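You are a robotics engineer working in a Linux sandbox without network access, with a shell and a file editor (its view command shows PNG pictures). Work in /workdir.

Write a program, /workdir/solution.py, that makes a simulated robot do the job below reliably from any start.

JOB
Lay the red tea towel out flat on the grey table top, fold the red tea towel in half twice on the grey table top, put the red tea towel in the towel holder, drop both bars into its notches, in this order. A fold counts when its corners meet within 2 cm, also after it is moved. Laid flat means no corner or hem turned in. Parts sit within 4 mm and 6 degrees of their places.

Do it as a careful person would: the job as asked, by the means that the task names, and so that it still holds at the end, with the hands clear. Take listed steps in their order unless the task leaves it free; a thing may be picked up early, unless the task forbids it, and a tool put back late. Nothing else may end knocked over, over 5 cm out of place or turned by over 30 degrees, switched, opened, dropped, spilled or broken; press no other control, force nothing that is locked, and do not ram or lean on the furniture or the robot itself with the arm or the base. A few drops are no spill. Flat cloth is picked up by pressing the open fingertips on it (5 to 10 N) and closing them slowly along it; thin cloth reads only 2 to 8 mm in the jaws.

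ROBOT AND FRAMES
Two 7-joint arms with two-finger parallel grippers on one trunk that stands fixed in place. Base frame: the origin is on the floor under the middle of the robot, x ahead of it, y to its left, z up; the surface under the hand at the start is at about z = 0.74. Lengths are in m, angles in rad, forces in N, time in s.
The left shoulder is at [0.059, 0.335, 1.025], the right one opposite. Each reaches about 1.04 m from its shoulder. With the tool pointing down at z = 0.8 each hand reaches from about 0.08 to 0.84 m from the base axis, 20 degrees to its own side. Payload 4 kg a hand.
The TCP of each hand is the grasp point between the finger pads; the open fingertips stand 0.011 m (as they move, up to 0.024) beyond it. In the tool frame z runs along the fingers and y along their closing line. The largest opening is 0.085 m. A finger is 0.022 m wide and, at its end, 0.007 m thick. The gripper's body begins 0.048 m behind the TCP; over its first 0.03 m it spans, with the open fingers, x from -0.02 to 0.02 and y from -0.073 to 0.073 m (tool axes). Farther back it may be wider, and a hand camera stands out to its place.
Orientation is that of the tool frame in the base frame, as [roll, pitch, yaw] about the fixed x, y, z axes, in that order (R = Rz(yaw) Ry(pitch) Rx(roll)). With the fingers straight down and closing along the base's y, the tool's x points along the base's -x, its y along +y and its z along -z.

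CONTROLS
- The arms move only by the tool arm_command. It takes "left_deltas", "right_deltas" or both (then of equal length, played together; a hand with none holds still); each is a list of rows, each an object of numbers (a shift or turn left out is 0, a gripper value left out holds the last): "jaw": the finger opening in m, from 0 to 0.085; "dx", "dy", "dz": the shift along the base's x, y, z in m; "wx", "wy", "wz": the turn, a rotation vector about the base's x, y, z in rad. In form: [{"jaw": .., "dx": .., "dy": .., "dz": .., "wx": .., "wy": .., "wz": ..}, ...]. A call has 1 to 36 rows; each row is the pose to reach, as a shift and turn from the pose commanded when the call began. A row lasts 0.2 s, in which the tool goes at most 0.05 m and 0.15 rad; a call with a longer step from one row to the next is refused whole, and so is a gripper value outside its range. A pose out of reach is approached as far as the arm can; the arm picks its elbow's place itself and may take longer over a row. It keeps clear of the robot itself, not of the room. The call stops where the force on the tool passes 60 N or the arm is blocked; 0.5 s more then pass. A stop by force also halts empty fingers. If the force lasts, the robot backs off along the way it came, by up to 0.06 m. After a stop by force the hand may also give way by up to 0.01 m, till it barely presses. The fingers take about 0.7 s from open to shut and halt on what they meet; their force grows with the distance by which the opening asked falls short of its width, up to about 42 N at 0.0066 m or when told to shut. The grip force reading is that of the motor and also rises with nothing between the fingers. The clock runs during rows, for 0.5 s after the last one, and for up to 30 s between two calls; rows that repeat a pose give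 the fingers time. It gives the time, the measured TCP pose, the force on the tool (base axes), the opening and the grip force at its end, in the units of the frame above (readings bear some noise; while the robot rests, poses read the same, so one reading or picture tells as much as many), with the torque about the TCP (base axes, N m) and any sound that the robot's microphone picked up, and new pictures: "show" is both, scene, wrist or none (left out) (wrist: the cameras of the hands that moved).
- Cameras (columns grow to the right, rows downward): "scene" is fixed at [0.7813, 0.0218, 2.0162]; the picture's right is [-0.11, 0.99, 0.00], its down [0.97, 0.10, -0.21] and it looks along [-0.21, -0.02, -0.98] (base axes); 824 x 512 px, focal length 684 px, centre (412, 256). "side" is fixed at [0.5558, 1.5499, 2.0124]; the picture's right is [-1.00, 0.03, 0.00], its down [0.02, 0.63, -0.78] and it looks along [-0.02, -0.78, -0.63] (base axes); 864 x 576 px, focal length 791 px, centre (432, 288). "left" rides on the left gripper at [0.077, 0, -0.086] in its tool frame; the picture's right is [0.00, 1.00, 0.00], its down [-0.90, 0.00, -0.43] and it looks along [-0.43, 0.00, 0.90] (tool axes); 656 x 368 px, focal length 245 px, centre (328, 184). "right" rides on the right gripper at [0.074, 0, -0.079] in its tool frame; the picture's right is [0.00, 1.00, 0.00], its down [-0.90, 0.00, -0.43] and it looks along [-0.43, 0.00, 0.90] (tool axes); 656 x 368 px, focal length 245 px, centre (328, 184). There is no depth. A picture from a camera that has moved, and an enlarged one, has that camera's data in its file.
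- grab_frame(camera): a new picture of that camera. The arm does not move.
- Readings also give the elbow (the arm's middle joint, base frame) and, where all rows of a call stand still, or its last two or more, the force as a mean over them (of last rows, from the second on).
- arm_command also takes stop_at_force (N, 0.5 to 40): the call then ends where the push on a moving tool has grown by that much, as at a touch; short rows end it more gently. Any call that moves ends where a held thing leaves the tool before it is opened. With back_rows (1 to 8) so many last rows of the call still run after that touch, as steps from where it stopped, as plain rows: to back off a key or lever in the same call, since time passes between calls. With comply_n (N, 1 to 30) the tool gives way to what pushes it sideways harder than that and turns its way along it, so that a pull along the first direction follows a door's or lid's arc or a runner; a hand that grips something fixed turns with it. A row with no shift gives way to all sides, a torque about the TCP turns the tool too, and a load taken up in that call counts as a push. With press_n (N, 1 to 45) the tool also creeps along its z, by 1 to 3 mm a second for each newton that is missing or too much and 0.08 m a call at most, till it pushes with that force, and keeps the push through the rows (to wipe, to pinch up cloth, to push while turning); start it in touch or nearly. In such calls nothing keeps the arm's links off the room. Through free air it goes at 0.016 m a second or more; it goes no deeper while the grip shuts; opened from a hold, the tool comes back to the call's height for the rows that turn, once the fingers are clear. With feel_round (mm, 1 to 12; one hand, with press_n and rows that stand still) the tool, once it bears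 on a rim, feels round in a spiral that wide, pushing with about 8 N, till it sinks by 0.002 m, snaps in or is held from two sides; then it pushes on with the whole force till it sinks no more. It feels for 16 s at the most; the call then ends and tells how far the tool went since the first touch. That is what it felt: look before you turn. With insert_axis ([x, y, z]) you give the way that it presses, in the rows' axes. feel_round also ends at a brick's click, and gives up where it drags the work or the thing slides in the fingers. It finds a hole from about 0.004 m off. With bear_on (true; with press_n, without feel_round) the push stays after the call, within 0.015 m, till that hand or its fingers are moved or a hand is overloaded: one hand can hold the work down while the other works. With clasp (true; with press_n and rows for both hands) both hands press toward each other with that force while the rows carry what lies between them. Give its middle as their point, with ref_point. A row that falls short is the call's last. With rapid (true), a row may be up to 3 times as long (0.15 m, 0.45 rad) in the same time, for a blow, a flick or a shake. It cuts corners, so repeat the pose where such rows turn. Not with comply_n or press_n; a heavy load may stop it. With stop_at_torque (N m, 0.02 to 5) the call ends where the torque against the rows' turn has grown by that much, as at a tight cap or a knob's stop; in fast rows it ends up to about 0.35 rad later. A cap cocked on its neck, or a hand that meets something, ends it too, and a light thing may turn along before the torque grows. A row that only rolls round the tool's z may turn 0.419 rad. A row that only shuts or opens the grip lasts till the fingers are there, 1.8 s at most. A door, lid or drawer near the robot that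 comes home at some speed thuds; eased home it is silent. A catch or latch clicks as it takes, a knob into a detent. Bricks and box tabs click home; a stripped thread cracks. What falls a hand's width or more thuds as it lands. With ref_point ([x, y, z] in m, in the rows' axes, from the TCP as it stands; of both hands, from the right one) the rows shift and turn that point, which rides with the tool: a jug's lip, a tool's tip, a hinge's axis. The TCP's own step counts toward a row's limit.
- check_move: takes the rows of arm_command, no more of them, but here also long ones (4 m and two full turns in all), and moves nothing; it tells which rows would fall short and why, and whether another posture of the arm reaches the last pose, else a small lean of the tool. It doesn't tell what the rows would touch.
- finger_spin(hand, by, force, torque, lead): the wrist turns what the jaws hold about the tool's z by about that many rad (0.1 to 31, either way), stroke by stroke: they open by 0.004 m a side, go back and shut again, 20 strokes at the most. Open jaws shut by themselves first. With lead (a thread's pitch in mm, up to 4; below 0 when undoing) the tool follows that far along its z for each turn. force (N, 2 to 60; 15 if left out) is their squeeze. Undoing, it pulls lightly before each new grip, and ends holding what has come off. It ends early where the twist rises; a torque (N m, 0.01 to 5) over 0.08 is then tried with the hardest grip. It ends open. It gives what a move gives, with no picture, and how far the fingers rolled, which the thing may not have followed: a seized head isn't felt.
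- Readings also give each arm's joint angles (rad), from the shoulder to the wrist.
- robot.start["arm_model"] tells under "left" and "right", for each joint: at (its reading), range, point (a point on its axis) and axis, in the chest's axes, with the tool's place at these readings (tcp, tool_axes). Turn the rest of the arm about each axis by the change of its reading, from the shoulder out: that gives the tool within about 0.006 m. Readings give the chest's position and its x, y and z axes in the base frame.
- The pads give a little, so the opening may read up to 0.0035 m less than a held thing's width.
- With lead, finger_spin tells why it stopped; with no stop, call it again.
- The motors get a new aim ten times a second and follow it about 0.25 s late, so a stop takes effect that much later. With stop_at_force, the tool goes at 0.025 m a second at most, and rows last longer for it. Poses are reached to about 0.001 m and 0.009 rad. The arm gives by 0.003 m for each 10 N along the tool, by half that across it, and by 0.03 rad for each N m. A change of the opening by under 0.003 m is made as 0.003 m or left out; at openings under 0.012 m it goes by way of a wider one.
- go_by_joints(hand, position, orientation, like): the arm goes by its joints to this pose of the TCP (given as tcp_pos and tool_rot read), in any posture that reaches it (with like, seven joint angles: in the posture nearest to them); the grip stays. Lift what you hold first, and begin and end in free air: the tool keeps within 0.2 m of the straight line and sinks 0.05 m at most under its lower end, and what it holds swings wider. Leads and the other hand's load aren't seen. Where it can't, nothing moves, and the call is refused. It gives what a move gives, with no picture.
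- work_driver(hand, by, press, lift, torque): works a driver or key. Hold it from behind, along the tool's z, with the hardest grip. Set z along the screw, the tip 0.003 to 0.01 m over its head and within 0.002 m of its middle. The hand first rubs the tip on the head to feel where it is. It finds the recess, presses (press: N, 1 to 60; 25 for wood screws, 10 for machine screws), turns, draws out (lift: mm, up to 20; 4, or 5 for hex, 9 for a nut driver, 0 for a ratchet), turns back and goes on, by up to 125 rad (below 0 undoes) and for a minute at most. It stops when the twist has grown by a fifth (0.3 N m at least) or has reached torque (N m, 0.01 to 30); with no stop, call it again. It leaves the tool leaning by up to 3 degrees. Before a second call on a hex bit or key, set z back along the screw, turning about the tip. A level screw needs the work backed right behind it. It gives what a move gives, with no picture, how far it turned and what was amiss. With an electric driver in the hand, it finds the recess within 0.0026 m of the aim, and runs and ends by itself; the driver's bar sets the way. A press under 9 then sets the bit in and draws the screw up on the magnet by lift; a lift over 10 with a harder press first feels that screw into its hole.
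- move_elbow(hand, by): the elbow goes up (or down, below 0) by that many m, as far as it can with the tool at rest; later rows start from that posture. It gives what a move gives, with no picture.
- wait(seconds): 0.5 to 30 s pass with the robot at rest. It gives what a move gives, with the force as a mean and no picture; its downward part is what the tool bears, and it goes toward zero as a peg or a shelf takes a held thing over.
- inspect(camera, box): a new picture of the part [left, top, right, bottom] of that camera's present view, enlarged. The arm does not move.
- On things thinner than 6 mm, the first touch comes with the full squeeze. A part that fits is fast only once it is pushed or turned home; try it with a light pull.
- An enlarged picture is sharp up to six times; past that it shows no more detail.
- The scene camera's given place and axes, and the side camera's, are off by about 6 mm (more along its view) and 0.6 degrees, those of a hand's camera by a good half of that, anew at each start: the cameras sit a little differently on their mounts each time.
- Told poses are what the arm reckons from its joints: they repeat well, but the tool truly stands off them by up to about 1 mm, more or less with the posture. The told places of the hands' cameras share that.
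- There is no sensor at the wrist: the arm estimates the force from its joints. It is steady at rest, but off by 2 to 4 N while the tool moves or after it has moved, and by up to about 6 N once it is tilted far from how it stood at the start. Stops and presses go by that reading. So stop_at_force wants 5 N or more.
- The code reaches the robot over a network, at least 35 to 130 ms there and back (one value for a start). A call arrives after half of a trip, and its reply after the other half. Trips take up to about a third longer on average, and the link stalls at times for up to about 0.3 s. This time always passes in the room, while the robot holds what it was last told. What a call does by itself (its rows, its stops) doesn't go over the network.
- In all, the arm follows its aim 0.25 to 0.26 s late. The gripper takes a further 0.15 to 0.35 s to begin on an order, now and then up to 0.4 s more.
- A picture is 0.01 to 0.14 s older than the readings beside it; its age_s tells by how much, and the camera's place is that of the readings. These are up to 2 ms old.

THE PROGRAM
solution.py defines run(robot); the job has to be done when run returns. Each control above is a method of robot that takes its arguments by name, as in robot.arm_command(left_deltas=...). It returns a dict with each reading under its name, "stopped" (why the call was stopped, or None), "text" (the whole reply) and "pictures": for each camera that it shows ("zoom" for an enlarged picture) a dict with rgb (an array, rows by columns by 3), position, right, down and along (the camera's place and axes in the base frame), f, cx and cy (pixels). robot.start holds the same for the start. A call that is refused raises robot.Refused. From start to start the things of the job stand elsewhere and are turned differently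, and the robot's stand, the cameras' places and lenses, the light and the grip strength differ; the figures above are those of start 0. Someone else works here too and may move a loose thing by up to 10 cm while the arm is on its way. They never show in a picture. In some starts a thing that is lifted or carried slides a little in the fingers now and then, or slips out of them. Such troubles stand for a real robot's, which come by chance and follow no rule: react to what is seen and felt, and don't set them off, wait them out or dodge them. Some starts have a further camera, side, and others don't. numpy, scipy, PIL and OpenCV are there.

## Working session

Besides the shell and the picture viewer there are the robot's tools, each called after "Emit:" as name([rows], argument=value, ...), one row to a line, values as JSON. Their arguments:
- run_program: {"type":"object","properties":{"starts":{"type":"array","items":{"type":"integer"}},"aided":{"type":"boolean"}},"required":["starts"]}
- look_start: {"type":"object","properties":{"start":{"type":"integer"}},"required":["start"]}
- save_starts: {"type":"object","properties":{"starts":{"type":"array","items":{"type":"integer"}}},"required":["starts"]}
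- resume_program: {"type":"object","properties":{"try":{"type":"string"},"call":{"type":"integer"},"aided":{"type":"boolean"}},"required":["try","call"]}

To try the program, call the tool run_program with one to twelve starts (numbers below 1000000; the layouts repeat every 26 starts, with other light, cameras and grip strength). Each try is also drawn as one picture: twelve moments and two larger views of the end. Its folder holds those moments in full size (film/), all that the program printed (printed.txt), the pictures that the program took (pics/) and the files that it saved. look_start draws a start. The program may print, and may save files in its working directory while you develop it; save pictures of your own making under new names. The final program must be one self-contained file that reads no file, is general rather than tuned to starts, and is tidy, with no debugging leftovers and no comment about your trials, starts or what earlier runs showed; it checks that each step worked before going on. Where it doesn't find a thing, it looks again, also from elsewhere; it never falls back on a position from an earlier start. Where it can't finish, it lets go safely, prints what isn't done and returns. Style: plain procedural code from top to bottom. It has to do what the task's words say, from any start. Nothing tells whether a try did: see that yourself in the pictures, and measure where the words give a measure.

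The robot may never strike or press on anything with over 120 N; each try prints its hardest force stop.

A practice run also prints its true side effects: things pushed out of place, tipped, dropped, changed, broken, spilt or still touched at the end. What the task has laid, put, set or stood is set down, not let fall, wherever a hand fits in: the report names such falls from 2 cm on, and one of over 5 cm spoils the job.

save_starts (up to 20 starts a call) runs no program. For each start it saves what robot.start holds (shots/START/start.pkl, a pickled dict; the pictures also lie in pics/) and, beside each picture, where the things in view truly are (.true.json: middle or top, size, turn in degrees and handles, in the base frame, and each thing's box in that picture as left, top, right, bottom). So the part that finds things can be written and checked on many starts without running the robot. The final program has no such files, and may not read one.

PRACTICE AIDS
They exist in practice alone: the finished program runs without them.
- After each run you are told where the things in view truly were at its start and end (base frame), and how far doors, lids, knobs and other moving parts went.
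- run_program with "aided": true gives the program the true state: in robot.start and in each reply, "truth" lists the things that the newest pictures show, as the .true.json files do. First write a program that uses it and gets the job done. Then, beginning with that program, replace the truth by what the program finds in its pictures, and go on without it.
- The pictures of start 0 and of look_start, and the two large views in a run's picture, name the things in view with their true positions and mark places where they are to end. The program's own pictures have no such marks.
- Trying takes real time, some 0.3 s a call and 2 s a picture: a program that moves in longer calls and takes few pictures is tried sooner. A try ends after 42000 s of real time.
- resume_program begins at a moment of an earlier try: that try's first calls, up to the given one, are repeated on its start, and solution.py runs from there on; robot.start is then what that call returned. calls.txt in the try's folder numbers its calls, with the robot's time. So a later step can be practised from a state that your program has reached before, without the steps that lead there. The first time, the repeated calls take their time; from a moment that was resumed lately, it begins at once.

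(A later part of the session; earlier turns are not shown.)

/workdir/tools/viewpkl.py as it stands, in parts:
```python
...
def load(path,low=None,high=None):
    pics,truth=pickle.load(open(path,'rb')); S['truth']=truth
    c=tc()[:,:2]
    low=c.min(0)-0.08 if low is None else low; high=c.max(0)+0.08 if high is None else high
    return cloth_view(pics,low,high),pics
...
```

Emit:
resume_program(try="065_start13", call=72, aided=true)

```text
start 13: the program ran to its end; ended at 245 s after 16 calls; force stops 0; side effects: red towel is still touched; picture: runs/066_start13/film.png
truly, at the start (base frame, m): red tea towel middle [0.476, 0.128, 0.765], its own corners [[0.43, 0.209, 0.746], [0.386, 0.098, 0.741], [0.46, 0.003, 0.782], [0.596, 0.232, 0.741]], 19% lying open; grey table top top [0.628, -0.024, 0.74], turned -90.0 degrees; towel holder top [0.568, -0.324, 0.748], turned -90.0 degrees; dark wooden bar middle [0.334, -0.237, 0.751], turned 6.0 degrees; dark wooden bar middle [0.403, -0.319, 0.751], turned -180.0 degrees; towel holder middle [0.568, -0.324, 0.77], turned -90.0 degrees
truly, at the end (base frame, m): red tea towel middle [0.43, 0.315, 0.786], its own corners [[0.37, 0.428, 0.754], [0.375, 0.423, 0.751], [0.388, 0.406, 0.823], [0.388, 0.389, 0.816]], 19% lying open; grey table top top [0.628, -0.024, 0.74], turned -90.0 degrees; towel holder top [0.568, -0.324, 0.748], turned -90.0 degrees; dark wooden bar middle [0.334, -0.237, 0.751], turned 6.0 degrees; dark wooden bar middle [0.403, -0.319, 0.751], turned -180.0 degrees; tap handle middle [0.478, 0.724, 0.892], turned -90.0 degrees; scrap dish middle [0.393, 0.584, 0.751], turned -90.0 degrees; ribbed cover nut middle [0.518, 0.724, 0.852], turned -90.0 degrees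; scaled cartridge middle [0.466, 0.869, 0.774], turned -90.0 degrees
```

```bash
cd /workdir; tail -n +4 runs/066_start13/log.txt | cut -c1-200
```

```text
(0.3, 0.13, 0.22, 2.3, 0) K [-0.04, 0.028, -0.153] d [-0.001, 0.007, 0.009] out 8.5 rad -7.1 lean [0.043, 0.072] 0.428
(0.3, 0.13, 0.22, 3.0, 0) K [-0.023, 0.048, -0.151] d [0.014, -0.002, 0.005] out -0.4 rad -7.4 lean [0.038, 0.074] 0.428
(0.35, 0.13, 0.215, 3.1, 0) K [-0.018, 0.058, -0.149] d [0.009, 0.0, 0.002] out 0.7 rad -2.9 lean [0.105, 0.194] 0.428
(0.35, 0.13, 0.215, 3.1, 0.6) K [0.002, 0.083, -0.134] d [0.003, -0.003, 0.0] out -2.6 rad -1.5 lean [-0.002, 0.599] 0.428
(0.35, 0.13, 0.215, 3.6, 0.6) K [0.039, 0.074, -0.134] d [0.002, -0.005, 0.0] out -4.4 rad -1.9 lean [-0.001, 0.6] 0.428
(0.35, 0.13, 0.215, 2.3, 0.6) K [-0.056, 0.053, -0.139] d [0.007, 0.006, 0.007] out 8.1 rad -6.6 lean [-0.003, 0.602] 0.428
(0.35, 0.13, 0.215, 2.3, 0) K [-0.025, 0.038, -0.154] d [-0.002, 0.008, 0.007] out 9.4 rad -4.5 lean [0.099, 0.196] 0.428
(0.33, 0.2, 0.2, 2.3, 0) K [-0.029, 0.037, -0.154] d [0.016, -0.001, 0.0] out -1.0 rad -3.1 lean [0.025, 0.052] 0.428
(0.33, 0.2, 0.2, 3.0, 0) K [-0.032, 0.039, -0.152] d [0.024, -0.004, -0.002] out -4.4 rad -3.8 lean [0.022, 0.056] 0.428
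(0.33, 0.2, 0.2, 3.0, 0.6) K [-0.032, 0.074, -0.135] d [0.011, -0.01, -0.006] out -11.7 rad -1.8 lean [0.001, 0.599] 0.428
(0.4, 0.17, 0.19, 3.0, 0.6) K [-0.018, 0.07, -0.139] d [0.005, -0.015, -0.006] out -16.1 rad -2.0 lean [0.001, 0.6] 0.428
(0.4, 0.08, 0.21, 3.0, 0.6) K [-0.011, 0.09, -0.13] d [0.004, -0.003, 0.0] out -2.5 rad -2.0 lean [0.001, 0.602] 0.428
(0.4, 0.13, 0.28, 3.0, 0.6) K [0.045, 0.087, -0.124] d [0.0, -0.005, -0.001] out -4.7 rad -2.0 lean [-0.002, 0.599] 0.428
(0.33, 0.13, 0.28, 3.0, 0.6) K [0.029, 0.095, -0.124] d [0.003, -0.001, 0.002] out 0.4 rad -1.6 lean [0.005, 0.599] 0.428
(0.3, 0.13, 0.22, 3.0, 0.6) K [-0.014, 0.094, -0.127] d [0.003, -0.016, -0.007] out -17.0 rad -4.1 lean [-0.0, 0.602] 0.428
(0.35, 0.13, 0.215, 3.1, 0.6) K [-0.01, 0.082, -0.135] d [0.0, -0.017, -0.007] out -18.2 rad -2.8 lean [-0.004, 0.599] 0.428
```

```bash
cd /workdir
python3 - <<'E'
import cv2,numpy as np
d='runs/065_start13/'
ims=[cv2.imread(d+f) for f in ('v08_Kl.jpg','v09_levell.jpg','v11_landedl.jpg')]
a=np.hstack([cv2.resize(i[170:368,258:398],None,fx=4,fy=4,interpolation=cv2.INTER_CUBIC) for i in ims])
b=np.hstack([cv2.resize(cv2.imread(d+f),(840,471)) for f in ('v10_levelr.jpg','v12_landedr.jpg')])
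cv2.imwrite('/tmp/m.jpg',np.vstack([np.clip(a*1.5,0,255).astype(np.uint8),b]))
E
```

```text
(no output)
```

View /tmp/m.jpg

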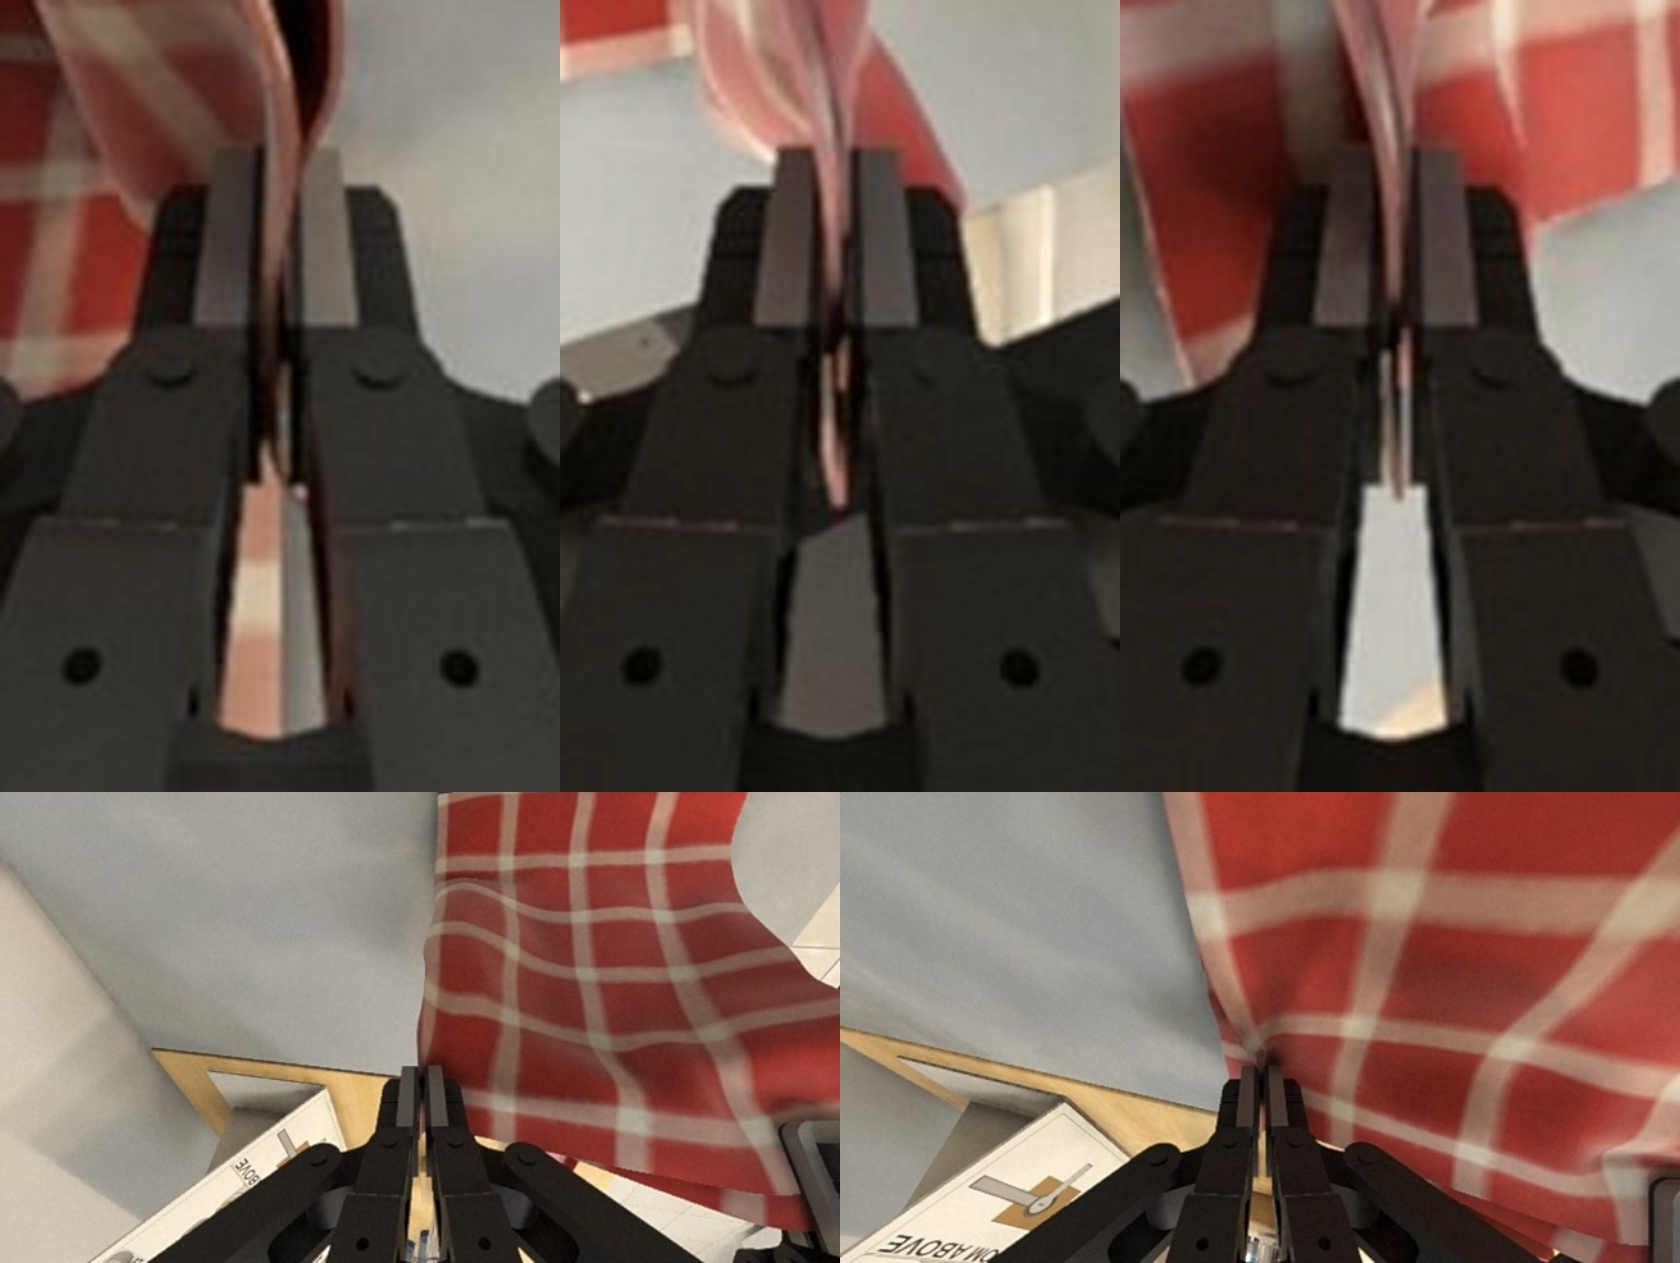

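```bash
cd /workdir && python3 - <<'E'
import json,glob,numpy as np
for i in (0,3,6,9,13,17):
    seen={}
    for f in glob.glob(f'shots/{i}/pics/*.true.json'):
        d=json.load(open(f)); d=d if isinstance(d,list) else d.get('things',d)
        for t in d: seen.setdefault(t['name'],{}).update(t)
    tb=seen['grey table top']; c=np.array(tb.get('top',tb.get('centre')))
    print(i,c)
    for n,t in seen.items():
        p=t.get('centre',t.get('top'))
        if p and p[1]-c[1]>0.45: print('   ',n,np.round(np.array(p)-c,3),t.get('size'))
E
grep -h '^zone' runs/053_start*/log.txt | cut -c1-170; cat bars.py | head -80
```

```text
0 [0.578 0.026 0.74 ]
3 [ 0.678 -0.424  0.74 ]
    scrap dish [-0.235  0.608  0.011] [0.11, 0.085, 0.022]
6 [0.778 0.026 0.74 ]
9 [ 0.728 -0.324  0.74 ]
13 [ 0.628 -0.024  0.74 ]
17 [ 0.578 -0.274  0.74 ]
zone {'near': 0.235, 'front': 0.37, 'far': 0.925, 'left': 0.528, 'right': -0.098, 'middle': 0.215} [0.514, -0.264, 0.0, 0.0] [-0.136, -0.125]
zone {'near': 0.28, 'front': 0.37, 'far': 0.97, 'left': 0.474, 'right': -0.097, 'middle': 0.189} [0.566, -0.324, 0.0, 0.0] [-0.18, -0.097]
zone {'near': 0.428, 'front': 0.463, 'far': 1.118, 'left': 0.531, 'right': -0.106, 'middle': 0.213} [0.718, -0.272, 0.0, 0.0] [-0.164, -0.137]
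zone {'near': 0.33, 'front': 0.37, 'far': 1.02, 'left': 0.078, 'right': -0.556, 'middle': -0.239} [0.622, -0.724, 0.0, 0.0] [-0.556, -0.604]
zone {'near': 0.234, 'front': 0.37, 'far': 0.924, 'left': 0.329, 'right': -0.264, 'middle': 0.032} [0.518, -0.476, 0.0, 0.0] [-0.356, -0.264]
zone {'near': 0.378, 'front': 0.413, 'far': 1.068, 'left': 0.178, 'right': -0.462, 'middle': -0.142} [0.67, -0.628, 0.0, 0.0] [-0.484, -0.488]
# ---------------------------------------------------------------- the bars

def box_corners(pose, size, height):
    """The corners of a level rectangle round a pose."""
    return [at(p, height) for p in placed(pose, np.array([[-1, -1], [-1, 1], [1, 1], [1, -1]]) * size / 2)]


def see_holder():
    """Measures the holder from above with the right hand's camera; gives its pose and the enlarged picture."""
    for tries in range(5):
        guess = S["holder"]
        jaw = 0.0 if holds("right") else 0.085
        pic = look({"right": {**over("right", guess[:2], math.pi, 0.44 + 0.02 * tries, 0.22), "jaw": jaw}})["right"]
        pose = rough_holder(pic, guess[:2] - 0.35, guess[:2] + 0.35)
        if pose is not None and norm(pose[:2] - guess[:2]) < 0.025:
            pic = enlarged("right", pic, box_corners(pose, HOLDER + (0.13, 0.08), RIM))
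            exact = exact_holder(pic, pose)
            keep("holder", pic["rgb"]); dump("holder", pic); log("holder", pose, exact is not None and exact.round(4).tolist(), S.get("fit"), truth_of("towel holder"))
            if exact is not None:
                S["holder"] = np.r_[exact[:3], 0.0]
                return S["holder"], pic
        elif pose is None:
            pose = rough_holder(grab("scene"), *EVERYWHERE)
        S["holder"] = guess if pose is None else pose
    raise Trouble("the holder is not found")


def notch_line(holder, side):
    """The pose of a bar that sits in the holder's left (side 1) or right (side -1) pair of notches."""
    return np.r_[holder[:2] + side * NOTCH_AT * across(along(holder[2])), holder[2], NOTCH_FLOOR - (CAP - SHAFT) / 2]


def lies_on(bar, line):
    return norm(bar[:2] - line[:2]) < 0.05 and abs((bar[:2] - line[:2]) @ across(along(line[2]))) < 0.015 and abs(wrap(bar[2] - line[2], math.pi)) < 0.1


def sits(bar, line):
    """Whether a measured bar lies where a seated one does."""
    if bar is None:
        return False
    off = np.r_[(bar - line)[:2] @ turn([0, 0, line[2]])[:2, :2], wrap(bar[2] - line[2], math.pi), bar[3] - line[3]]
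    log("seated?", off.round(4).tolist(), S.get("fit"))
    return bool(np.all(np.abs(off) < [0.003, 0.004, 0.025, 0.005]))


def loose_bars(holder, taken):
    """Yields rough poses of bars that are not in their notches, looking in one place after the other."""
    for offset in ((-0.2, 0.0), (0.0, 0.0), None, (-0.1, 0.25), (0.2, 0.0)):
        if offset is None:
            bars = rough_bars(grab("scene"), *EVERYWHERE)
        else:
            xy = holder[:2] + offset
            bars = rough_bars(look({"right": {**over("right", xy, math.pi, 0.4), "jaw": 0.05}})["right"], xy - 0.35, xy + 0.35)
        log("bars at", offset, [b.round(3).tolist() for b in bars])
        yield from (bar for bar in sorted(bars, key=lambda b: (b[3] < 0.03, b[0])) if not any(lies_on(bar, line) for line in taken))


def see_bar(guess):
    """Measures a bar from close above; None if it is not there."""
    for _ in range(3):
        yaw = math.pi + wrap(guess[2] + math.pi / 2, math.pi)
        pic = look({"right": {**over("right", guess[:2], yaw, guess[3] + 0.24, 0.1), "jaw": 0.05}})["right"]
        bars = rough_bars(pic, guess[:2] - 0.28, guess[:2] + 0.28)
        bar = min(bars, key=lambda b: norm(b[:2] - guess[:2]) + 2 * abs((b[:2] - guess[:2]) @ across(along(guess[2]))), default=None)
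        if bar is None:
            return None
        if norm(bar[:2] - guess[:2]) < 0.025:
            pic = enlarged("right", pic, box_corners(bar, np.array([BAR + 0.07, 0.12]), bar[3]))
            exact = exact_bar(pic, bar)
            keep("bar", pic["rgb"]); dump("bar", pic); log("bar", bar, exact is not None and exact.round(4).tolist(), S.get("fit"), truth_of("dark wooden bar"))
            if exact is not None:
                return np.r_[exact[:3], exact[3] if exact[3] > 0.006 else 0.0]
        guess = bar
    return None


def bar_grip(pose, yaw, offset, pitch, lift=0.0):
    """The hand's goal on a bar's shaft, so far from its middle and leaning along it by pitch."""
    tip = at(pose[:2] + offset * along(yaw), pose[3] + CAP / 2 + lift) + (0.008 - 0.008 * abs(pitch)) * tool_axes(yaw, pitch * along(yaw))[:, 2]
    return {"tip": tip, "yaw": yaw, "lean": pitch * along(yaw)}
```

```bash
cd /workdir; ls; wc -l *.py
```

```text
bars.py
cloth.py
core.py
dev.py
exp.py
find.py
fold.py
main.py
pics
queue.txt
runs
shots
solution.py
start0
tools
  173 bars.py
  421 cloth.py
  538 core.py
   90 dev.py
   73 exp.py
  113 find.py
  236 fold.py
   75 main.py
    7 solution.py
 1726 total
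```

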